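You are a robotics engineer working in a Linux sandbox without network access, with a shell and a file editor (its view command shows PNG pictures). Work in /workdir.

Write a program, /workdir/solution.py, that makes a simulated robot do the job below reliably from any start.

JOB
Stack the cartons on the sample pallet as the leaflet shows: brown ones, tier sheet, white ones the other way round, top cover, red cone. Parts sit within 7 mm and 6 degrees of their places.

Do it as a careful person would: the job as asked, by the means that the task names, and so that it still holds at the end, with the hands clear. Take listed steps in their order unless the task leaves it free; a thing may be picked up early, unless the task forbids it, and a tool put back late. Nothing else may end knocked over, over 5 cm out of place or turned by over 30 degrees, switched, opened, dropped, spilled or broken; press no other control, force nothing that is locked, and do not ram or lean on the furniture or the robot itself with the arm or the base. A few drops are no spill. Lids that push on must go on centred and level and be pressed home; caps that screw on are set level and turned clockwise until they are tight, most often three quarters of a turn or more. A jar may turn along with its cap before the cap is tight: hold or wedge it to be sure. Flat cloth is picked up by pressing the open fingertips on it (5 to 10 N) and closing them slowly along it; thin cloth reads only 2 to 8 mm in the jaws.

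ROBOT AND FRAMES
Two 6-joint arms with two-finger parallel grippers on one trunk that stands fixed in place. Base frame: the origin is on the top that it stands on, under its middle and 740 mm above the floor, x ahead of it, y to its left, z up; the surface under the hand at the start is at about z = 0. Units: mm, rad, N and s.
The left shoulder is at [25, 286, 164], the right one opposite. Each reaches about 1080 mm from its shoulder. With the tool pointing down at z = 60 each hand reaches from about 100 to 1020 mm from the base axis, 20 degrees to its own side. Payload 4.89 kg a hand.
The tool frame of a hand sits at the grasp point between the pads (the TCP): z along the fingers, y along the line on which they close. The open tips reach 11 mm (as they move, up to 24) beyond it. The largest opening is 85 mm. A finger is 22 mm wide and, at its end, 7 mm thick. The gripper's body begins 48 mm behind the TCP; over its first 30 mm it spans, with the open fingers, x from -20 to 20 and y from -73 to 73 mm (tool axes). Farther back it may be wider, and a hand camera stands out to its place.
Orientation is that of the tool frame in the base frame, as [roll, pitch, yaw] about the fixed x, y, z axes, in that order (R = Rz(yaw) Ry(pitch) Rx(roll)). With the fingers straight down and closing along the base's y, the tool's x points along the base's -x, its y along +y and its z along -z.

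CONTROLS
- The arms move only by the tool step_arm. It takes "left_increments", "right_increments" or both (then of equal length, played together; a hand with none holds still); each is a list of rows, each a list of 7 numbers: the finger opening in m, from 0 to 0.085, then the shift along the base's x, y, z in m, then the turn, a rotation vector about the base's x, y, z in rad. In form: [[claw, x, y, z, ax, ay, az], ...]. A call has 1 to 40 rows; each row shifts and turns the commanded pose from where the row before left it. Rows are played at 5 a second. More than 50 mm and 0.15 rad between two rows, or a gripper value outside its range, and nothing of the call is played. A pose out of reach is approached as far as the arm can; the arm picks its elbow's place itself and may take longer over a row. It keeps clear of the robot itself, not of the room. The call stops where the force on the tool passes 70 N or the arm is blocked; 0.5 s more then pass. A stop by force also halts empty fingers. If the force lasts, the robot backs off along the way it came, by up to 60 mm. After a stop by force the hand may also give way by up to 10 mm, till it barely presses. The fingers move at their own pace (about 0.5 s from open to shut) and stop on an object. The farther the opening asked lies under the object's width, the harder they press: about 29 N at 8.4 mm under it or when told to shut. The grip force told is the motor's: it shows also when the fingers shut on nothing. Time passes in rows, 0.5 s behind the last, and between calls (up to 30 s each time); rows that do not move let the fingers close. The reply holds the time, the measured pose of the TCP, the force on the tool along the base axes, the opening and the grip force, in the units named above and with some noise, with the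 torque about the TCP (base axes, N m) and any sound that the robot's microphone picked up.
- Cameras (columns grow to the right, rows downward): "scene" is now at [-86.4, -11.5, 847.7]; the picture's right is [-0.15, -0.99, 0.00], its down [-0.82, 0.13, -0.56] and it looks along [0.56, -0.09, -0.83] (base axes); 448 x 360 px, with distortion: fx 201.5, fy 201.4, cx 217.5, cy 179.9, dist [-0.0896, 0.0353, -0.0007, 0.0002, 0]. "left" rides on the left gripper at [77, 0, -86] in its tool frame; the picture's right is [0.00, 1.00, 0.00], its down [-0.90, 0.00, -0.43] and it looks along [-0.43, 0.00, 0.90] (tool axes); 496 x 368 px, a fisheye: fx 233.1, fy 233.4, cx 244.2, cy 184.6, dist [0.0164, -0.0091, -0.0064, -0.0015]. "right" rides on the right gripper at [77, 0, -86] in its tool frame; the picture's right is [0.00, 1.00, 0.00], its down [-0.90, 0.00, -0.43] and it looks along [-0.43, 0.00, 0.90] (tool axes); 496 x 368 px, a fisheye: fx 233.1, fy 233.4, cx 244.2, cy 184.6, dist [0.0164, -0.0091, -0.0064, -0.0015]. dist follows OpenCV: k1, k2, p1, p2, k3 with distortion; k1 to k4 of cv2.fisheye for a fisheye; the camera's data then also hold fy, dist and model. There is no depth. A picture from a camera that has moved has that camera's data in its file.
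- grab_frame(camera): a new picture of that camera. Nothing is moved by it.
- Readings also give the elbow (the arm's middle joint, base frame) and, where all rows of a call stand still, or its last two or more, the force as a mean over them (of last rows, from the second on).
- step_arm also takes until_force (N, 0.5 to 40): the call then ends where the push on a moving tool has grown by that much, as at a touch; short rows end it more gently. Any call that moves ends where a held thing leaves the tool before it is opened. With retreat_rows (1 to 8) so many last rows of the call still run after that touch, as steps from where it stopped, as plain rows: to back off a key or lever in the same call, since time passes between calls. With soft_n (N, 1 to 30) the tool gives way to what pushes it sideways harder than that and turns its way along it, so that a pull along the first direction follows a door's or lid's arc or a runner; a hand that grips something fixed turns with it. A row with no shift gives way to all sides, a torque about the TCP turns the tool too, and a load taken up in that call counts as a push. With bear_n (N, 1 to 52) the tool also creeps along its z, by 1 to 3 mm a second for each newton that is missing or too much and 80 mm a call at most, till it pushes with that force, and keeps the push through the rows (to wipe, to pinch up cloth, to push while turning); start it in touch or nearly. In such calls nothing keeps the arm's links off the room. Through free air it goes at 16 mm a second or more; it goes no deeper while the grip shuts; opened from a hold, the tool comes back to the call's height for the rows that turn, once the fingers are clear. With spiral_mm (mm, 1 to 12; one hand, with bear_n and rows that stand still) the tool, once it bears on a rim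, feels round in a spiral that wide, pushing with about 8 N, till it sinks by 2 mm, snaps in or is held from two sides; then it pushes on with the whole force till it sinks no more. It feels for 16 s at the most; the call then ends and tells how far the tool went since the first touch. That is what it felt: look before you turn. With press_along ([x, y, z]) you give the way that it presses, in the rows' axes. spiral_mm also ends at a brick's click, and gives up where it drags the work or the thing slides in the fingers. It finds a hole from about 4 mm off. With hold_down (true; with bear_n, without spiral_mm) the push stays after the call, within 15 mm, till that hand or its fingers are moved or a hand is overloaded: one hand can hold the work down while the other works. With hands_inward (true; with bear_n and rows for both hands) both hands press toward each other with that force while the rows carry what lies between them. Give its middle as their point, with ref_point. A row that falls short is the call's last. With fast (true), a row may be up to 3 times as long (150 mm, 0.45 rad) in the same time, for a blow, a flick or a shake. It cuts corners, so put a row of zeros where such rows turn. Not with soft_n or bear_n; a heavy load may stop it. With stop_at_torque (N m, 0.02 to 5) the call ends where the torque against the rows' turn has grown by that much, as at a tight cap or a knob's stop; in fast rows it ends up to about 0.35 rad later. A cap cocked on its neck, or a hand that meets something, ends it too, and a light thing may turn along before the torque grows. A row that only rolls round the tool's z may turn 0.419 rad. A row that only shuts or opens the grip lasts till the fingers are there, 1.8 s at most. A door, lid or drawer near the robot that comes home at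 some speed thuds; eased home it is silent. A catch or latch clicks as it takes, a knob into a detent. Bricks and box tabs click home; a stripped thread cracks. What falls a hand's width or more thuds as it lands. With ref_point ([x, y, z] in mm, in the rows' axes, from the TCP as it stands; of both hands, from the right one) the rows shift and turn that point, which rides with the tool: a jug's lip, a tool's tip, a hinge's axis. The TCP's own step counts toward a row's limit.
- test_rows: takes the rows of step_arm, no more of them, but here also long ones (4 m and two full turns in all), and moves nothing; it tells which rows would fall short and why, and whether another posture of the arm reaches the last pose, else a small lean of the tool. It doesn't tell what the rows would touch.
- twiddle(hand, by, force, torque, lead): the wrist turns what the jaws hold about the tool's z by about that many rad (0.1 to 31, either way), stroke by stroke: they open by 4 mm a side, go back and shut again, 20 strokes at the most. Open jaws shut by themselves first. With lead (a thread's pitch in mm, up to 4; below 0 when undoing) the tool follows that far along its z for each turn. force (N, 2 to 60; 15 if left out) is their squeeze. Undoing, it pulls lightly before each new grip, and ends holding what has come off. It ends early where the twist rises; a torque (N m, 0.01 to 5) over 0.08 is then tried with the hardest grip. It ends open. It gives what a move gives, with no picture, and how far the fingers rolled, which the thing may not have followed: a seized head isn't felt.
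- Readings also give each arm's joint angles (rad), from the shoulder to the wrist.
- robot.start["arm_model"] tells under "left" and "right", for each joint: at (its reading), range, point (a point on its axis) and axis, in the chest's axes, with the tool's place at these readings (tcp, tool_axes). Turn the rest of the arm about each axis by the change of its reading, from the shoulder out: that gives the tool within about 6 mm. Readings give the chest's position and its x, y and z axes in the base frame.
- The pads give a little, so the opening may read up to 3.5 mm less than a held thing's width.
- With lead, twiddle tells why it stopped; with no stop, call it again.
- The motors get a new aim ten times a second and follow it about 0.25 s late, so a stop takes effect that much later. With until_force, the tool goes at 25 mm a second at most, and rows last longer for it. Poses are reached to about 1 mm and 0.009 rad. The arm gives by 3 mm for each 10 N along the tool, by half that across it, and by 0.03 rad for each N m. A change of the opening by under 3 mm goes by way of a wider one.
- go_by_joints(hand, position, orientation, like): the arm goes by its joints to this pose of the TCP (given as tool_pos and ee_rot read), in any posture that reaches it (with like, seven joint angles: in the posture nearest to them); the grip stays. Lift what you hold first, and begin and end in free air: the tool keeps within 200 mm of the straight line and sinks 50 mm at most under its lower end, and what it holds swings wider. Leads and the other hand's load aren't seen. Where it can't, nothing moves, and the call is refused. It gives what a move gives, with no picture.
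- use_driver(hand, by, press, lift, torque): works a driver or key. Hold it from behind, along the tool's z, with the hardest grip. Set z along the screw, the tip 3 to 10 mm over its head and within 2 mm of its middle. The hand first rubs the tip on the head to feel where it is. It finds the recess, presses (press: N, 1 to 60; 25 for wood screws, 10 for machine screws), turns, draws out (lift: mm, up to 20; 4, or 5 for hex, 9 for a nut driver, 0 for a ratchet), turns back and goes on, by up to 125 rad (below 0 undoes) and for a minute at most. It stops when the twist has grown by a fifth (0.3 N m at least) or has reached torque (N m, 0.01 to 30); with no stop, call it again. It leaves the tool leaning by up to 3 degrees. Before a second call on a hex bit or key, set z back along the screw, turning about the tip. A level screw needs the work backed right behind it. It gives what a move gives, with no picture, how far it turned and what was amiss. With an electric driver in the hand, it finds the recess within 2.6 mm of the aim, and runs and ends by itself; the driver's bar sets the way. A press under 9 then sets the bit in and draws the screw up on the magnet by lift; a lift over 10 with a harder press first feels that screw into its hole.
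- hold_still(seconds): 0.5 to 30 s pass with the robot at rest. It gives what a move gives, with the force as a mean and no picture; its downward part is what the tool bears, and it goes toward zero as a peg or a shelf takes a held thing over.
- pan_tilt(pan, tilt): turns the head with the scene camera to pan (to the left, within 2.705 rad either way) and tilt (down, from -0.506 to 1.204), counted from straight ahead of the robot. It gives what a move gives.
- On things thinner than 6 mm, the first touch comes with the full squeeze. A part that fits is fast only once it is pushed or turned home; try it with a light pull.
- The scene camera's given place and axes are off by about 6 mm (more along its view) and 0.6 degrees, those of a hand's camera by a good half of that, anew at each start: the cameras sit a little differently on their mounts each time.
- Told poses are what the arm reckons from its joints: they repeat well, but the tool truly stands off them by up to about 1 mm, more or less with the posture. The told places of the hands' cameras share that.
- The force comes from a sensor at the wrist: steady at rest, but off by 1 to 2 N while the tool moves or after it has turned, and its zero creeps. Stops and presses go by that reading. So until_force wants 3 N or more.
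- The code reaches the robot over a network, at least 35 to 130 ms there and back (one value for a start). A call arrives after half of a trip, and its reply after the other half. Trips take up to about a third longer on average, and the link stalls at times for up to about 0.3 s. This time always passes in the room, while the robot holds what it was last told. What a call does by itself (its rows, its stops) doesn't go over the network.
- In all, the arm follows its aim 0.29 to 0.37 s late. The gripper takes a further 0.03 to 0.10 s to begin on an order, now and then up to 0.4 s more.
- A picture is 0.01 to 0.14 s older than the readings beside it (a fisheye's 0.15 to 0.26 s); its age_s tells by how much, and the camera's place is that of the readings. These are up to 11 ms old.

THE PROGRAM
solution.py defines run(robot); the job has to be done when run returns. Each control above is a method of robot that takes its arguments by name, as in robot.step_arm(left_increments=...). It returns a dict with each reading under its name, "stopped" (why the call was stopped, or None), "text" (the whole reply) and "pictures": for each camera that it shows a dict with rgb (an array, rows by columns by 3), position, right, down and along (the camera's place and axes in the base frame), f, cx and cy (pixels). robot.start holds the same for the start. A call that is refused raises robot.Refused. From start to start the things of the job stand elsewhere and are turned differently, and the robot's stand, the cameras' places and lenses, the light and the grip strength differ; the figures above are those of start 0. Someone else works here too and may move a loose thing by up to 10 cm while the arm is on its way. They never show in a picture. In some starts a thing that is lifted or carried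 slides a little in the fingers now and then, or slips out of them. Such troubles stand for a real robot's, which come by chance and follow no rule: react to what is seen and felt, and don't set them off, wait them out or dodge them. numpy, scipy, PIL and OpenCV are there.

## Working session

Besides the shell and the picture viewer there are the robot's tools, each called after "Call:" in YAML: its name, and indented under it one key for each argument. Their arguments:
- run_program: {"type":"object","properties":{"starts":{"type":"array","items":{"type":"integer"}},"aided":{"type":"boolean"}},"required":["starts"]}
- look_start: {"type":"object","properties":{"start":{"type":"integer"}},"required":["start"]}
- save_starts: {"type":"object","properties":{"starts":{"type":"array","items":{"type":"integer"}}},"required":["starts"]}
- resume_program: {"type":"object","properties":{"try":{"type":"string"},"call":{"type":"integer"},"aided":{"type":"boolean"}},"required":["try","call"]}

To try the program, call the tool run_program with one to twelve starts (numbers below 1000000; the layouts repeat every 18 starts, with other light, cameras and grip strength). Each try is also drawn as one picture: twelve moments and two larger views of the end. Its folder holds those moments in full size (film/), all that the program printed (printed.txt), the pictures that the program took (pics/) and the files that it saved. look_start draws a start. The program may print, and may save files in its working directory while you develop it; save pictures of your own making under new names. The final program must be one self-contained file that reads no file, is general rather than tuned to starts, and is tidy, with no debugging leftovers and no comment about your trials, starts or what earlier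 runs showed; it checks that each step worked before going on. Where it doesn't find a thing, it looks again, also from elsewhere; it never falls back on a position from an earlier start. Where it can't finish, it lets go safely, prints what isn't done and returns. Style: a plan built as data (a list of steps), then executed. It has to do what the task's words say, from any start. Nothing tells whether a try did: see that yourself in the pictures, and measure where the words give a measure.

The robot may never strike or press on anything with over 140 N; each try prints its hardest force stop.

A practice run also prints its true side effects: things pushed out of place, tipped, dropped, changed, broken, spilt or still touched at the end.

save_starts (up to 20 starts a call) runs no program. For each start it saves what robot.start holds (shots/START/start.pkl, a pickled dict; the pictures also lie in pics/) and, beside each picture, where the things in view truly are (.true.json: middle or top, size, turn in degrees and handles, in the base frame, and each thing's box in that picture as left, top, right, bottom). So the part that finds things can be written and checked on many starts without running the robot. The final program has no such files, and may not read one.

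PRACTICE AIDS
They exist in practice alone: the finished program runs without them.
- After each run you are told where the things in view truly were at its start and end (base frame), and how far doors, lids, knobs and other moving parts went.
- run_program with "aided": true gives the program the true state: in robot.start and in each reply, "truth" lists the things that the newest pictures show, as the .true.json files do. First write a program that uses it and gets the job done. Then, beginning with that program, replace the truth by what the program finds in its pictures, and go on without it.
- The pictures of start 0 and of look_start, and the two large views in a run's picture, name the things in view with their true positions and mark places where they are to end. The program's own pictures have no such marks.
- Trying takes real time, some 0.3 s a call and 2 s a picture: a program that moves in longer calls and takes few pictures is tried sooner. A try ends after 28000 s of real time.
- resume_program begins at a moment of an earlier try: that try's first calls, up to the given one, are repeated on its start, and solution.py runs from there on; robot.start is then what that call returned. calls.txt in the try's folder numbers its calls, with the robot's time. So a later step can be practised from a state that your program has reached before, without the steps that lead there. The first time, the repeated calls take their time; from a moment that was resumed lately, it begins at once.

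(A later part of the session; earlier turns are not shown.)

View /workdir/dev/t.png

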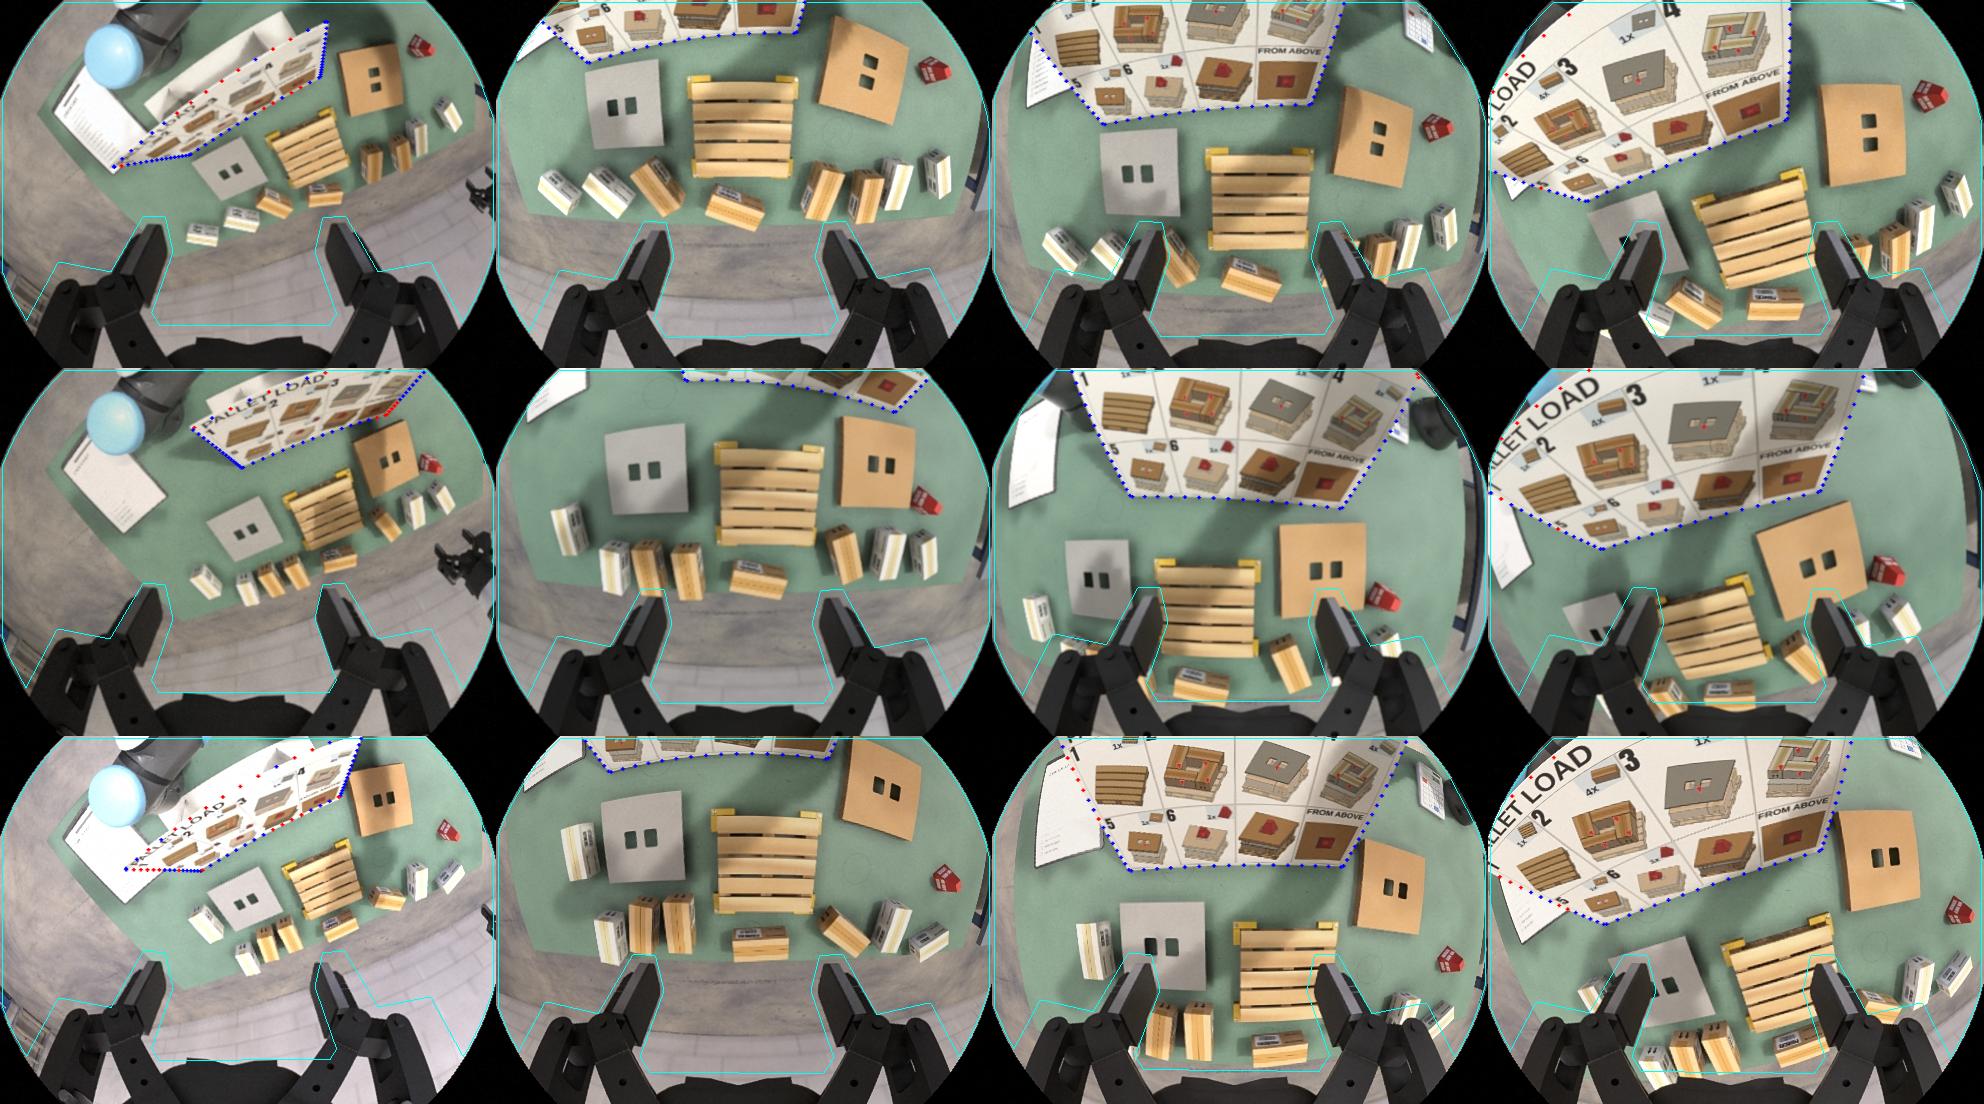

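```bash
cd /workdir && ls . dev runs && cat dev/vis.py
```

```text
.:
dev
pics
runs
shots
solution.py
start0

dev:
aided.py
cam.py
cast.py
col.py
data.py
draw.py
fake.py
head.py
kin.py
leaf0.png
leaf1.png
leaf2.png
leaf3.png
leaf4.png
leaf5.png
leaf6.png
leafall.py
m0.png
m1.png
m2.png
mont.py
mounts.pkl
park.py
r0.pkl
r1.pkl
s0_left.png
s0_right.png
s0_scene.png
show.py
t.png
t1.py
t2.py
t3.py
t3b.py
t4.py
t5.py
t6.py
t7.py
t8.py
top.py
vis.py

runs:
002_start0
003_start1
004_start12
005_start12
006_start12
007_start2
008_start0
008_start13
009_start0
010_start0
010_start11
010_start13
010_start3
012_start36
012_start37
012_start38
012_start39
012_start40
012_start41
012_start42
012_start43
012_start44
012_start45
012_start46
012_start47
013_start48
013_start49
013_start50
013_start51
013_start52
013_start53
from dataclasses import dataclass, replace

import cv2
import numpy as np
from scipy.optimize import least_squares
from scipy.spatial.transform import Rotation

inv, norm, PI = np.linalg.inv, np.linalg.norm, np.pi


# ---------------------------------------------------------------- geometry

def frame(x=0.0, y=0.0, z=0.0, yaw=0.0, roll=0.0, pitch=0.0):
    """A 4 x 4 pose, or a stack of them where the arguments are arrays."""
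    values = np.stack(np.broadcast_arrays(x, y, z, yaw, roll, pitch), -1)
    pose = np.tile(np.eye(4), values.shape[:-1] + (1, 1))
    pose[..., :3, :3] = Rotation.from_euler("ZXY", values[..., 3:]).as_matrix()
    pose[..., :3, 3] = values[..., :3]
    return pose


def transform(pose, points):
    return points @ np.swapaxes(pose[..., :3, :3], -1, -2) + pose[..., None, :3, 3]


def yaw_of(pose):
    return np.arctan2(-pose[0, 1], pose[1, 1])


def wrap(angle, period=2 * PI):
    return (angle + period / 2) % period - period / 2


def grid(*axes):
    """Every combination of the given values, one to a row."""
    return np.stack(np.meshgrid(*axes, indexing="ij"), -1).reshape(-1, len(axes)).astype(float)


def around(reach, step):
    return step * np.arange(-(reach // step), reach // step + 1)


# ---------------------------------------------------------------- the things

SQUARE = np.array([[1, 1, 0], [-1, 1, 0], [-1, -1, 0], [1, -1, 0]]) / 2


def face_normal(corners):
    normal = np.cross(corners[1] - corners[0], corners[2] - corners[1])
    return normal / norm(normal)


def outline(corners, sides=range(4), hole=False, inset=4, behind=None, inside=None):
    """Samples of a face's rim (corners anticlockwise): point, direction, way off the face, normal."""
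    normal = face_normal(corners)
    samples = []
    for side in sides:
        a, b = corners[side], corners[(side + 1) % 4]
        along = (b - a) / norm(b - a)
        outward = np.cross(along, normal) * (-1 if hole else 1)
        count = int(np.clip(norm(b - a) / 5, 7, 16))
        samples += [[p, along, outward, normal, p - 5 * outward if inside is None else inside, -normal if behind is None else face_normal(behind)] for p in np.linspace(a + inset * along, b - inset * along, count)]
    return samples


def rectangle(length, width, pose=np.eye(4), **options):
    return outline(transform(pose, SQUARE * [length, width, 0]), **options)


@dataclass(eq=False)
class Shape:
    name: str
    size: tuple
    symmetry: float
    edges: np.ndarray
    spots: dict
    detail: tuple = ()

    def __post_init__(self):
        self.edges = np.array(self.edges)

    def close_up(self):
        return replace(self, edges=[*self.edges, *self.detail])

# Ranges of redness and yellowness, counted from the colour of the mat.
KRAFT, KRAFT_TAPE = (0.1, 0.6, -0.01, 0.5), (0.1, 0.6, 0.16, 0.5)
PALE, PALE_TAPE = (0.05, 0.33, -0.4, -0.02), (0.05, 0.36, -0.15, 0.17)
RED = (0.55, 3, -0.4, 0.3)

CARTON_TOP = rectangle(110, 49.7, frame(z=-0.6)) + rectangle(110, 23.3, sides=(0, 2)) + rectangle(110, 23.3, frame(z=-0.6), sides=(1, 3))
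CARTON_ENDS = [sample for yaw in (0, PI) for height, width in ((54.5, 48), (19.5, 23.3))
               for sample in rectangle(height, width, frame(yaw=yaw) @ frame(55, 0, -height / 2, pitch=PI / 2), sides=(0, 2, 3))]
TAPE, MARGINS = grid([0, -42, 42], [-4, 4], [0]), grid([-40, 0, 40], [-18, 18], [0])
HOLES = rectangle(34, 26, frame(y=21), hole=True) + rectangle(34, 26, frame(y=-21), hole=True)
PANEL = grid([0, -70, 70], [0, -70, 70], [0])
CONE_TOP, CONE_FOOT = SQUARE * 22, SQUARE * 54 - [0, 0, 70]
CF = [np.array([CONE_FOOT[k], CONE_FOOT[(k + 1) % 4], CONE_TOP[(k + 1) % 4], CONE_TOP[k]]) for k in range(4)]
I0=np.zeros(3)
CONE_EDGES = sum((outline(CF[k], [0], inside=I0) + outline(CF[k], [1], inside=I0, behind=CF[(k + 1) % 4]) + outline(CF[k], [3], inside=I0, behind=CF[k - 1]) + outline(CONE_TOP, [k], inside=I0, behind=CF[k]) for k in range(4)), [])
SLAT_GAPS = sum((rectangle(6.5, 176, frame(x), sides=(1, 3), hole=True) for x in (-54.75, -18.25, 18.25, 54.75)), [])
PAGE = frame(20.5, 0, 133.5, pitch=PI / 3)

BROWN = Shape("brown", (110, 50, 55), PI, CARTON_TOP, {KRAFT_TAPE: TAPE, KRAFT: MARGINS}, CARTON_ENDS)
WHITE = Shape("white", (110, 50, 55), PI, CARTON_TOP, {PALE_TAPE: TAPE, PALE: MARGINS}, CARTON_ENDS)
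SHEET = Shape("sheet", (166, 166, 4), PI, rectangle(166, 166) + HOLES, {PALE: PANEL})
COVER = Shape("cover", (176, 176, 23), PI, rectangle(176, 176) + HOLES, {KRAFT: PANEL})
CONE = Shape("cone", (54, 54, 70), PI / 2, CONE_EDGES, {RED: grid([0, -6, 6], [0, -6, 6], [0])})
PALLET = Shape("pallet", (176, 176, 36), PI, rectangle(176, 176, inset=40) + SLAT_GAPS, {KRAFT: PANEL})
LEAFLET = Shape("leaflet", (193, 420, 265), 2 * PI, rectangle(300, 420, PAGE), {PALE: transform(PAGE, grid([140, 10, -140], [0, -200, 200, -105, 105], [0]))})


# ---------------------------------------------------------------- seeing

def difference(a, b, level):
    """How much two colours differ at a level of light; hue counts for more than brightness."""
    return norm((a - b) / (level + 600) @ np.float32([[0, 1, 0], [0.5, -1, 1], [0, 0, -1]]), axis=-1)


class View:
    """A hand camera's picture, with the means to lay shapes over it."""

    def __init__(self, picture, hand, opening, mount):
        self.told = np.eye(4)
        self.told[:3] = np.array([picture[key] for key in ("right", "down", "along", "position")]).T
        self.hand = hand
        self.pose = self.told @ mount
        self.focal = np.array([picture["f"], picture["fy"]])
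        self.centre = np.array([picture["cx"], picture["cy"]])
        self.lens = np.r_[1, picture["dist"]][::-1]
        self.rgb = cv2.GaussianBlur(np.float32(picture["rgb"]) ** 2, (0, 0), 0.7)
        rgb = np.sqrt(self.rgb)
        r, g, b = np.moveaxis(np.log(rgb + 8), 2, 0)
        hue = np.dstack([r - g, g - b])
        lit = hue[rgb[..., 1] > 70]
        greenest = np.argsort(lit[:, 0] - 0.7 * np.minimum(lit[:, 1], 0.2))
        self.hue = hue - np.median(lit[greenest[:len(lit) // 6]], 0)
        glare = rgb[..., 0] > 248
        self.hue[glare, 0] = np.maximum(self.hue[glare, 0], 0.2)
        self.clear = self.unmasked(rgb, opening)

    def unmasked(self, rgb, opening):
        """The pixels that show the room, not the gripper or the rim of the lens."""
        clear = np.zeros(rgb.shape[:2], np.uint8)
        cv2.fillConvexPoly(clear, cv2.convexHull(cv2.findNonZero(np.uint8(rgb[..., 1] > 40))), 1)
        half, tip = opening / 2, -24 + 13 * (opening / 85) ** 3
        pad = grid([-11, 11], [half, half + 10], [tip, tip + 45])
        links = np.r_[grid([-16, 16], [half, half + 34], [tip + 46]), grid([-20, 20], [6, 70], [85])]
        palm = grid([-30, 30], [-40, 40], [66, 85])
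        for part in (pad, links, pad * [1, -1, 1], links * [1, -1, 1], palm):
            cv2.fillConvexPoly(clear, cv2.convexHull(np.int32(self.project(transform(self.hand, part)))), 0)
        return cv2.erode(clear, np.ones((5, 5)), borderValue=0) > 0

    def project(self, points):
        local = (points - self.pose[:3, 3]) @ self.pose[:3, :3]
        radius = np.hypot(local[..., 0], local[..., 1]) + 1e-9
        angle = np.arctan2(radius, local[..., 2])
        scale = angle * np.polyval(self.lens, np.minimum(angle, 1.3) ** 2) / radius
        return local[..., :2] * scale[..., None] * self.focal + self.centre

    def at(self, image, points):
        pixels = np.clip(self.project(points) + 0.5, 0, np.array(image.shape[1::-1]) - 1).astype(int)
        return image[pixels[..., 1], pixels[..., 0]]

    def colour_match(self, shape, poses, spots=slice(None)):
        """The share of the shape's spots that have their colour; hidden ones count as half."""
        hits = []
        for (r0, r1, y0, y1), points in shape.spots.items():
            right = np.where(self.clear, cv2.inRange(self.hue, (r0, y0), (r1, y1)) > 0, 0.6)
            hits.append(self.at(right, transform(poses, points[spots])))
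        return np.concatenate(hits, -1).mean(-1)

    def facing(self, shape, poses):
        eye = np.einsum("...i,...ij->...j", self.pose[:3, 3] - poses[..., :3, 3], poses[..., :3, :3])
        sight = eye[..., None, :] - shape.edges[:, 0]
        sight /= norm(sight, axis=-1, keepdims=True)
        return ((sight * shape.edges[:, 3]).sum(-1) > 0.03) & ((sight * shape.edges[:, 5]).sum(-1) < 0.03)

    def contrast(self, shape, poses, probe=4):
        """How strongly the picture changes across the shape's edges, from 0 to 1, for each pose."""
        points, outward = shape.edges[:, 0], shape.edges[:, 2]
        rgb = np.where(self.clear[..., None], self.rgb, np.nan)
        inner, outer = (self.at(rgb, transform(poses, points + d * outward)) for d in (-probe, probe))
        change = np.tanh(difference(inner, outer, (inner + outer) / 2) / 0.3)
        return np.where(np.isfinite(change) & self.facing(shape, poses), change, 0.35).mean(-1)

    def find_edges(self, shape, pose, reach):
        """For each visible edge sample: its point, its normal in the picture, its pixel, and how far
        along that normal the picture has an edge (nan where it has none within reach pixels)."""
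        edges = shape.edges[self.facing(shape, pose) & self.at(self.clear, transform(pose, shape.edges[:, 0]))]
        pixel, ahead, off = (self.project(transform(pose, edges[:, 0] + d)) for d in (0, edges[:, 1], edges[:, 2]))
        along = (ahead - pixel) / norm(ahead - pixel, axis=1, keepdims=True)
        normal = along[:, ::-1] * [1, -1]
        normal *= np.sign((normal * (off - pixel)).sum(1, keepdims=True))
        if not len(edges):
            return edges[:, 0], normal, pixel, np.zeros(0)
        steps = around(reach + 2, 0.25)
        line = pixel[:, None] + steps[:, None] * normal[:, None]
        inside = self.project(transform(pose, edges[:, 4]))
        line[:, 0] = np.where(norm(pixel - inside, axis=1, keepdims=True) > 3, inside, pixel - 3 * normal)
        profile = np.mean([cv2.remap(self.rgb, np.float32(line + d * along[:, None]), None, cv2.INTER_LINEAR)
                           for d in (-1.5, 0, 1.5)], 0)
        change = difference(profile[:, :1], profile, profile.mean(1, keepdims=True))
        rise = cv2.GaussianBlur(change[:, 9:-1] - change[:, 1:-9], (7, 1), 2)
        rise, steps, peak = rise[:, 1:-1], steps[6:-6], (rise[:, 1:-1] >= np.maximum(rise[:, :-2], rise[:, 2:]))
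        merit = np.tanh(rise / 0.2) * np.exp(-0.5 * (steps / reach) ** 2) * (peak & (rise > 0.05))
        return edges[:, 0], normal, pixel, np.where(merit.any(1), steps[merit.argmax(1)], np.nan)

    def support(self, shape, pose):
        """The share of the shape's edges that the picture shows where the pose puts them."""
        offset = self.find_edges(shape, pose, 1.5)[3]
        hits = np.nansum(np.exp(-(offset / 1.3) ** 2))
        self.evidence = hits - 0.4 * len(offset)
        return hits / max(len(offset), 0.6 * self.facing(shape, pose).sum(), 1)


LEVEL = np.array([20, 20, 0.01, 0.2, 1e-4, 1e-4])
FREE = np.array([20, 20, 10, 0.2, 0.1, 0.1])
HELD = np.array([10, 1, 10, 0.01, 0.01, 0.2])
MOUNT = np.array([4, 4, 4, 0.008, 0.008, 0.008])


def fit(shape, pose, views, slack=LEVEL, calibrate=False, reaches=(4, 3, 2, 1.5)):
    """Draws a pose onto the edges in the views; to calibrate, the camera's mount is fitted too."""
    slack = np.r_[slack, MOUNT] if calibrate else slack
    state = np.zeros(len(slack))
    moved = pose

    def misfit(state):
        nonlocal moved
        moved = pose @ frame(*(state * slack)[:6])
        errors = [0.3 * state]
        for view, (points, normal, pixel, offset) in zip(views, matches):
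            if calibrate:
                view.pose = view.told @ frame(*(state * slack)[6:])
            errors.append(np.nan_to_num(((view.project(transform(moved, points)) - pixel) * normal).sum(1) - offset))
        return np.concatenate(errors)

    for reach in reaches:
        matches = [view.find_edges(shape, moved, reach) for view in views]
        state = least_squares(misfit, state, loss="cauchy", f_scale=reach / 3, max_nfev=8).x
        misfit(state)
    return moved


def best_fits(shape, view, poses, slack=LEVEL, count=1, step=5):
    """Fits the most promising of the poses; gives (support, pose) pairs, the best first."""
    if shape.spots:
        poses = poses[view.colour_match(shape, poses, slice(1)) > 0.55]
        poses = poses[view.colour_match(shape, poses) > 0.7]
    merit = np.concatenate([view.contrast(shape, part, 0.8 * step) for part in np.array_split(poses, len(poses) // 2000 + 1)])
    found = []
    while len(found) < count and merit.max(initial=0) > 0.35:
        guess = poses[merit.argmax()]
        pose = fit(shape, guess, [view], slack)
        found.append((view.support(shape, pose), pose, merit.max(), view.colour_match(shape, pose) if shape.spots else 1, view.evidence))
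        corners = SQUARE * shape.size
        apart = norm(transform(poses, corners[:1]) - transform(guess, corners[::1 if shape.symmetry < PI else 2]), axis=2).min(1)
        merit[np.maximum(apart / 2, norm(poses[:, :3, 3] - guess[:3, 3], axis=1)) < 2.2 * step] = 0
    return sorted(found, key=lambda pair: -pair[4])


def level_poses(shape, centre, radius, z):
    """Poses of a shape that stands level within a radius of a point."""
    spots = grid(around(radius, 5), around(radius, 5))
    turns = frame(z=z, yaw=np.arange(0, shape.symmetry, 10 / shape.size[0]))
    spots = spots[norm(spots, axis=1) <= radius] + centre
    poses = np.tile(turns, (len(spots), 1, 1, 1))
    poses[..., :2, 3] = spots[:, None]
    return poses.reshape(-1, 4, 4)
```

```bash
cd /workdir && cat dev/aided.py
```

```text
import pickle, time
import cv2
import numpy as np
from scipy import ndimage
from scipy.spatial.transform import Rotation

SIZE = {"brown": (110, 50, 55), "white": (110, 50, 55), "sheet": (166, 166, 4), "cover": (176, 176, 23),
        "cone": (54, 54, 70), "pallet": (176, 176, 36), "leaflet": (193, 420, 265)}
NAMES = {'pourer carton':'brown','seal carton':'white','small tier sheet':'sheet','top cover':'cover','warning cone':'cone','sample pallet':'pallet','leaflet':'leaflet'}
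GAP = 4.0
LEAFLET_PROFILE = np.array([[-96, 0], [96, 0], [-52, 265], [-56, 265.0]])

def frame(x=0.0, y=0.0, z=0.0, yaw=0.0, roll=0.0, pitch=0.0):
    pose = np.eye(4)
    pose[:3, :3] = Rotation.from_euler("ZXY", [yaw, roll, pitch]).as_matrix()
    pose[:3, 3] = x, y, z
    return pose
FLIP = np.diag([-1.0, 1.0, -1.0, 1.0])
def yaw_of(pose): return np.arctan2(-pose[0, 1], pose[1, 1])
def wrap(a, period=2*np.pi): return (a + period/2) % period - period/2
def raised(pose, z):
    pose = pose.copy(); pose[2, 3] = z; return pose
def spin(w): return cv2.Rodrigues(np.asarray(w, float))[0]
def rotvec(R): return Rotation.from_matrix(R).as_rotvec()
inv = np.linalg.inv

class Arm:
    def __init__(self, robot, side):
        self.robot, self.side = robot, side
        m = robot.start["arm_model"][side]; chest = np.array(robot.start["chest position"])
        self.zero = np.array(m["at"]); self.limits = np.array(m["range"])
        self.points = np.array(m["point"]) + chest; self.axes = np.array(m["axis"])
        self.tool = np.eye(4); self.tool[:3, :3] = np.array(m["tool_axes"]).T; self.tool[:3, 3] = np.array(m["tcp"]) + chest
        self.tool = self.tool @ FLIP
        self.claw = 85.0
        self.read(robot.start)
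    def read(self, r):
        s = self.side
        self.pose = np.eye(4); self.pose[:3, :3] = Rotation.from_euler("xyz", r[s+"_ee_rot"]).as_matrix(); self.pose[:3, 3] = r[s+"_tool_pos"]
        self.pose = self.pose @ FLIP
        self.joints = np.array(r[s+"_joint angles"]); self.opening = r[s+"_opening"]; self.r = r
    def forward(self, q):
        T = np.eye(4); P = []; A = []
        for p, a, d in zip(self.points, self.axes, q - self.zero):
            P.append(T[:3, :3] @ p + T[:3, 3]); A.append(T[:3, :3] @ a)
            S = np.eye(4); S[:3, :3] = spin(a*d); S[:3, 3] = p - S[:3, :3] @ p
            T = T @ S
        return T @ self.tool, np.array(P), np.array(A)
    def solve(self, pose, q):
        q = q.copy()
        for _ in range(30):
            T, P, A = self.forward(q)
            e = np.r_[(pose[:3, 3]-T[:3, 3])/300, rotvec(pose[:3, :3] @ T[:3, :3].T)]
            if np.linalg.norm(e) < 4e-3:
                ok = np.all((q >= self.limits[:, 0]) & (q <= self.limits[:, 1])) and q[3] > 0.25
                return q if ok else None
            J = np.vstack([np.cross(A, T[:3, 3]-P).T/300, A.T])
            d = J.T @ np.linalg.solve(J @ J.T + 1e-3*np.eye(6), e)
            q += d*min(1, 0.4/np.abs(d).max())
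        return None
    def bearing(self, pose):
        d = pose[:2, 3] - self.points[0, :2]
        return np.arctan2(d[1], d[0]) + np.sign(self.points[0, 1])*np.arcsin(min(1, 134/np.hypot(*d)))
    def coordinates(self, pose):
        yaw, roll, pitch = Rotation.from_matrix(pose[:3, :3]).as_euler("ZXY")
        b = self.bearing(pose)
        return np.r_[pose[:3, 3], b + wrap(yaw-b), roll, pitch]
    def line(self, poses, pace=40):
        out = [poses[0]]
        for a, b in zip(poses, poses[1:]):
            a, b = self.coordinates(a), self.coordinates(b)
            n = int(np.ceil(max(np.linalg.norm((b-a)[:3])/pace, np.abs((b-a)[3:]).sum()/0.14, 1)))
            out += [frame(*(a+(b-a)*k/n)) for k in range(1, n+1)]
        return out
    def postures(self, poses):
        q = self.joints; out = []
        for p in self.line([self.pose]+list(poses)):
            q = self.solve(p, q)
            if q is None: return None
            out.append(q)
        return out
    def spheres(self, qs):
        S = []
        for q in qs:
            _, P, A = self.forward(q)
            el = P[3] + A[1]*((P[1]-P[3]) @ A[1])
            S += [[*(P[0]+t*(P[1]-P[0])), 60] for t in (0, 0.4, 0.8, 1.15)]
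            S += [[*(P[1]+t*(el-P[1])), 50] for t in np.linspace(0.08, 1, 14)]
            S += [[*(P[3]+t*(P[4]-P[3])), 55] for t in np.linspace(0, 1, 6)]
        return np.array(S)
    def go(self, *poses, claw=None, pace=40, settle=0, **kw):
        if claw is not None: self.claw = claw
        L = self.line([self.pose, *poses], pace); L += [L[-1]]*settle
        rows = [[self.claw/1000, *((b[:3, 3]-a[:3, 3])/1000), *rotvec(b[:3, :3] @ a[:3, :3].T)] for a, b in zip(L, L[1:])]
        for i in range(0, len(rows), 40):
            r = self.robot.step_arm(**{self.side+"_increments": np.array(rows[i:i+40]).tolist()}, **kw)
            self.read(r)
            extra = [l for l in r['text'].split('\n') if not l.startswith(('left_','right_','chest','head','clock','right joints','left joints'))]
            if extra: print('   ', r['clock'], self.side, 'at', self.pose[:3,3].round(1), 'goal', L[-1][:3,3].round(1), 'op', self.opening, [e[:110] for e in extra])
            if r["stopped"]: return False
        return True

def clearance(S, L):
    L = np.atleast_2d(L)[:, None]
    dx, dy = S[:, 0]-L[..., 0], S[:, 1]-L[..., 1]; c, s = np.cos(L[..., 2]), np.sin(L[..., 2])
    u, w, z = dx*c+dy*s, np.maximum(np.abs(dy*c-dx*s)-210, 0), S[:, 2]
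    best, inside = np.inf, True
    for a, b in zip(LEAFLET_PROFILE, np.roll(LEAFLET_PROFILE, -1, 0)):
        e = b-a; pu, pz = u-a[0], z-a[1]
        t = np.clip((pu*e[0]+pz*e[1])/(e @ e), 0, 1)
        best = np.minimum(best, np.hypot(pu-t*e[0], pz-t*e[1])); inside = inside & (pz*e[0] > pu*e[1])
    return (np.hypot(np.where(inside, 0, best), w)-S[:, 3]).min(1)

def planar(p): return np.array([p[0,3], p[1,3], yaw_of(p)])
class Thing:
    def __init__(s, kind, pose): s.kind, s.pose, s.done = kind, pose, False

class Cell:
    def __init__(s, robot):
        s.robot = robot; s.arms = {h: Arm(robot, h) for h in ("left", "right")}
        s.left, s.right = s.arms["left"], s.arms["right"]
        s.rest = {"left": frame(380, 400, 330), "right": frame(230, -262, 520, -0.5, 0, -0.2)}
        s.pics = []; s.things = []; s.active = None
        s.note(robot.start['truth'])
    def note(s, truth):
        for t in truth:
            if t['name'] not in NAMES: continue
            k = NAMES[t['name']]; p = frame(*t['centre'], np.radians(t['yaw'] - (90 if k in ('leaflet','sheet','cover','pallet') else 0)))
            same = [x for x in s.things if x.kind == k]
            near = [x for x in same if np.linalg.norm(x.pose[:3,3]-p[:3,3]) < 20]
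            if near: near[0].pose = p
            elif len(same) < (4 if k in ('brown','white') else 1): s.things.append(Thing(k, p))
            else:
                seen = [np.array(u['centre']) for u in truth if u['name'] == t['name']]
                lost = [x for x in same if min(np.linalg.norm(x.pose[:3,3]-c) for c in seen) >= 20]
                x = s.active if s.active in lost else min(lost, key=lambda x: np.linalg.norm(x.pose[:3,3]-p[:3,3]))
                if (x is not s.active or not s.holding): print('  MOVED', k, planar(x.pose).round(2), '->', t)
                x.pose = p
    def look(s, arm, tag, *poses, **kw):
        ok = arm.go(*poses, settle=2, **kw)
        r = s.robot.grab_frame(camera=arm.side); p = r['pictures'][arm.side]
        p.update(truth=r['truth'], cam=arm.side, tag=tag, hand=arm.pose.copy(), opening=arm.opening, clock=arm.r['clock'])
        s.pics.append(p); s.note(r['truth']); return ok
    def one(s, kind): return [t for t in s.things if t.kind == kind][0]
    def retire(s, arm):
        if np.linalg.norm(arm.pose[:3,3]-s.rest[arm.side][:3,3]) > 10:
            z = max(arm.pose[2,3], 330)
            via = [frame(400, -240, 400)] if arm is s.right else []
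            arm.go(raised(arm.pose, min(z, arm.pose[2,3]+60)), *via, s.rest[arm.side])
    def calibrate(s, arm):
        pal = s.one('pallet').pose; b = arm.bearing(pal)
        for turn, ahead, z in ((0, 0, 260), (-1.6, 40, 170), (1.6, 40, 170)):
            s.look(arm, 'calib', frame(*pal[:2,3], z, b+turn) @ frame(ahead))
    def handle(s, leaf, back=0):
        return frame(leaf[0], leaf[1], 0, leaf[2]) @ frame(-54, 40, 264, -np.pi/2, np.radians(30)) @ frame(0, 0, -8, 0, 0, -0.45) @ frame(0, 0, back)
    def aside(s):
        arm = s.left; now = s.home
        s.retire(s.right)
        s.look(arm, 'leafgrasp', raised(arm.pose, max(arm.pose[2,3], 260)), frame(380, 100, 360, -1.2), s.handle(now, 90), claw=60)
        arm.go(s.handle(now), pace=20); arm.go(claw=0, settle=2); print('  leaflet grip', arm.opening)
        arm.go(frame(z=45) @ s.handle(now), frame(z=45) @ s.handle([200, 30, 0]), pace=20)
        s.up = True
    def back(s):
        arm = s.left; now = s.home
        s.retire(s.right)
        s.look(arm, 'leafheld', frame(z=45) @ s.handle(now), pace=20); print('  leaflet grip', arm.opening, [u for u in s.pics[-1]['truth'] if u['name']=='leaflet'])
        arm.go(frame(z=-2) @ s.handle(now), until_force=6)
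        arm.go(claw=60, settle=2)
        s.look(arm, 'leaf', s.handle(now, 90), frame(380, 100, 360, -1.2), frame(400, -50, 370, -1.5, -0.35))
        s.up = False
    def route(s, arm, t, slot):
        best = []
        period = np.pi/2 if t.kind == 'cone' else np.pi
        top = SIZE[t.kind][2]/2
        gz = {'brown': top-9, 'white': top-9, 'sheet': top+7, 'cover': top+7, 'cone': top-3}[t.kind]
        def face(p):
            b = arm.bearing(p); return frame(*p[:3, 3], b+wrap(yaw_of(p)-b, period))
        src, dst = face(t.pose), face(slot)
        e = 12*np.sign(dst[:2, 0] @ slot[:2, 0]) if t.kind in ('brown', 'white') else 0
        pick, place = src @ frame(e, 0, gz), dst @ frame(e, 0, gz)
        zc = max(s.top, 70) + 20 + top + gz
        return pick, place, [raised(pick, 160), pick, raised(pick, 85+top+gz), raised(place, zc), place]
    def sweep(s, arm, t, slot):
        pick, place, way = s.route(arm, t, slot)
        keep = arm.pose, arm.joints
        arm.pose = frame(450, 300*np.sign(arm.points[0,1]), 300); arm.joints = arm.solve(arm.pose, arm.zero)
        qs = arm.postures(way)
        arm.pose, arm.joints = keep
        return None if qs is None else arm.spheres(qs)
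    def stack(s, kind, slot):
        leaf = s.one('leaflet')
        def owner(t):
            for arm in ((s.left, s.right) if t.pose[1,3] > -150 else (s.right, s.left)):
                S = s.sweep(arm, t, slot)
                if S is not None: return arm, S
        opts = [(t, *owner(t)) for t in s.things if not t.done and t.kind not in ('leaflet', 'pallet')]
        mine = [o for o in opts if o[0].kind == kind]
        t, arm, S = max(mine, key=lambda o: (o[1] is s.last, -np.linalg.norm(o[0].pose[:2,3]-slot[:2,3])))
        cl = clearance(S, s.home if arm is s.left else [200,30,0])[0]
        print(arm.r['clock'], 'STEP', kind, planar(t.pose).round(2), arm.side, 'clear', cl.round())
        if arm is s.left and s.up: s.back()
        if arm is s.right and not s.up: s.aside()
        if arm is s.left: s.retire(s.right)
        if arm is s.right and arm.pose[0,3] < 300: arm.go(frame(420, -250, 380))
        s.last = arm
        if arm is s.right and not s.rcal:
            s.rcal = True; s.look(arm,'survey',frame(510,-560,360)); s.look(arm,'survey',frame(510,-300,360)); s.calibrate(arm)
        s.active = t; s.holding = False
        for attempt in range(3):
            zsafe = s.top + 50
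            for k in range(3):
                pick, place, way = s.route(arm, t, slot); was = t.pose.copy()
                s.look(arm, 'hover '+kind, *([raised(pick, max(160, zsafe))] if k == 0 else []), raised(pick, 160), claw=85)
                if np.abs(was-t.pose).max() < 5: break
            pick, place, way = s.route(arm, t, slot)
            op = {'brown': 64, 'white': 64, 'sheet': 28, 'cover': 28, 'cone': 60}[kind]
            was = t.pose.copy()
            s.look(arm, 'near '+kind, frame(z=45) @ pick, claw=op)
            if np.abs(was-t.pose).max() > 5: arm.go(raised(pick,160)); continue
            arm.go(pick, until_force=8); arm.go(claw=0, settle=2); f0 = arm.r[arm.side+'_contact_force']
            s.holding = True
            ok = s.look(arm, 'lift '+kind, way[2], pace=25)
            h = inv(arm.pose) @ t.pose
            print('  grip', arm.opening, arm.r[arm.side+'_gripper_force'], 'dF', round(arm.r[arm.side+'_contact_force'][2]-f0[2], 1), 'held', h[:3,3].round(1))
            d = way[3][:2,3]-way[2][:2,3]; n = np.linalg.norm(d); k = max(0, 1-230/n)
            a, b = arm.coordinates(way[2]), arm.coordinates(way[3])
            ok = ok and s.look(arm, 'over '+kind, raised(frame(*(a+(b-a)*k)), max(a[2], b[2])), way[3], pace=30)
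            if not ok:
                print('  LOST', arm.r['text'][-300:])
                s.holding = False
                s.look(arm, 'lost '+kind, raised(arm.pose, arm.pose[2,3]+80), claw=85)
                print('  now', [u for u in s.pics[-1]['truth'] if NAMES.get(u['name']) == kind])
                continue
            h2 = inv(arm.pose) @ t.pose
            tr = min(s.pics[-1]['truth'], key=lambda u: np.linalg.norm(u['centre']-t.pose[:3,3]))
            print('  over: op', arm.opening, 'held', h2[:3,3].round(1), 'tilt', tr['tilt'])
            place = frame(*slot[:3,3], yaw_of(place)) @ frame(*-h2[:3,3]) if np.linalg.norm(h2[:3,3]) < 80 else place
            arm.go(raised(place, arm.pose[2,3]-8))
            arm.go(frame(z=-3) @ place, until_force=5)
            arm.go(claw=op-2, settle=2)
            s.look(arm, 'after '+kind, frame(z=50) @ place, frame(*s.one('pallet').pose[:2,3], place[2,3]+110, yaw_of(place)))
            print('  placed err', (t.pose[:3,3]-slot[:3,3]).round(1), np.degrees(wrap(yaw_of(t.pose)-yaw_of(slot), np.pi/2)).round(1))
            t.done = True; s.top = slot[2,3]+SIZE[kind][2]/2; s.holding = False
            return

def run(robot):
    s = Cell(robot); s.holding = False; s.top = 36; s.last = s.left; s.rcal = False; s.up = False
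    try:
        s.look(s.right, 'rest', raised(s.right.pose, 400), s.rest['right'])
        s.look(s.left, 'survey', frame(510, 320, 360))
        s.look(s.left, 'survey', frame(510, 50, 360))
        s.look(s.left, 'leaf', frame(400, -50, 370, -1.5, -0.35))
        s.look(s.left, 'floor', frame(220, 130, 360, -1.5))
        s.home = planar(s.one('leaflet').pose)
        s.left.go(frame(400, 50, 360, -1.2))
        pal = s.one('pallet').pose; print('calib clearance', clearance(s.left.spheres(s.left.postures([frame(pal[0,3]+20, pal[1,3]-20, 170)])), s.home))
        s.calibrate(s.left)
        deck = frame(*pal[:2, 3], 36, yaw_of(pal)); a, b = 25+GAP/2, 55+GAP/2
        plan = [('brown', deck @ frame(yaw=k*np.pi/2) @ frame(-a, -b, 27.5)) for k in range(4)] + [('sheet', deck @ frame(z=57))]
        plan += [('white', deck @ frame(yaw=k*np.pi/2) @ frame(-a, b, 86.5)) for k in range(4)] + [('cover', deck @ frame(z=114+3-11.5)), ('cone', deck @ frame(z=117+35))]
        for kind, slot in plan: s.stack(kind, slot)
        if s.up: s.back()
        s.retire(s.left); s.retire(s.right)
    finally:
        pickle.dump(s.pics, open('pics.pkl', 'wb'))

import builtins
def print(*a):
    with open('log.txt','a') as f: builtins.print(*a, file=f)
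```

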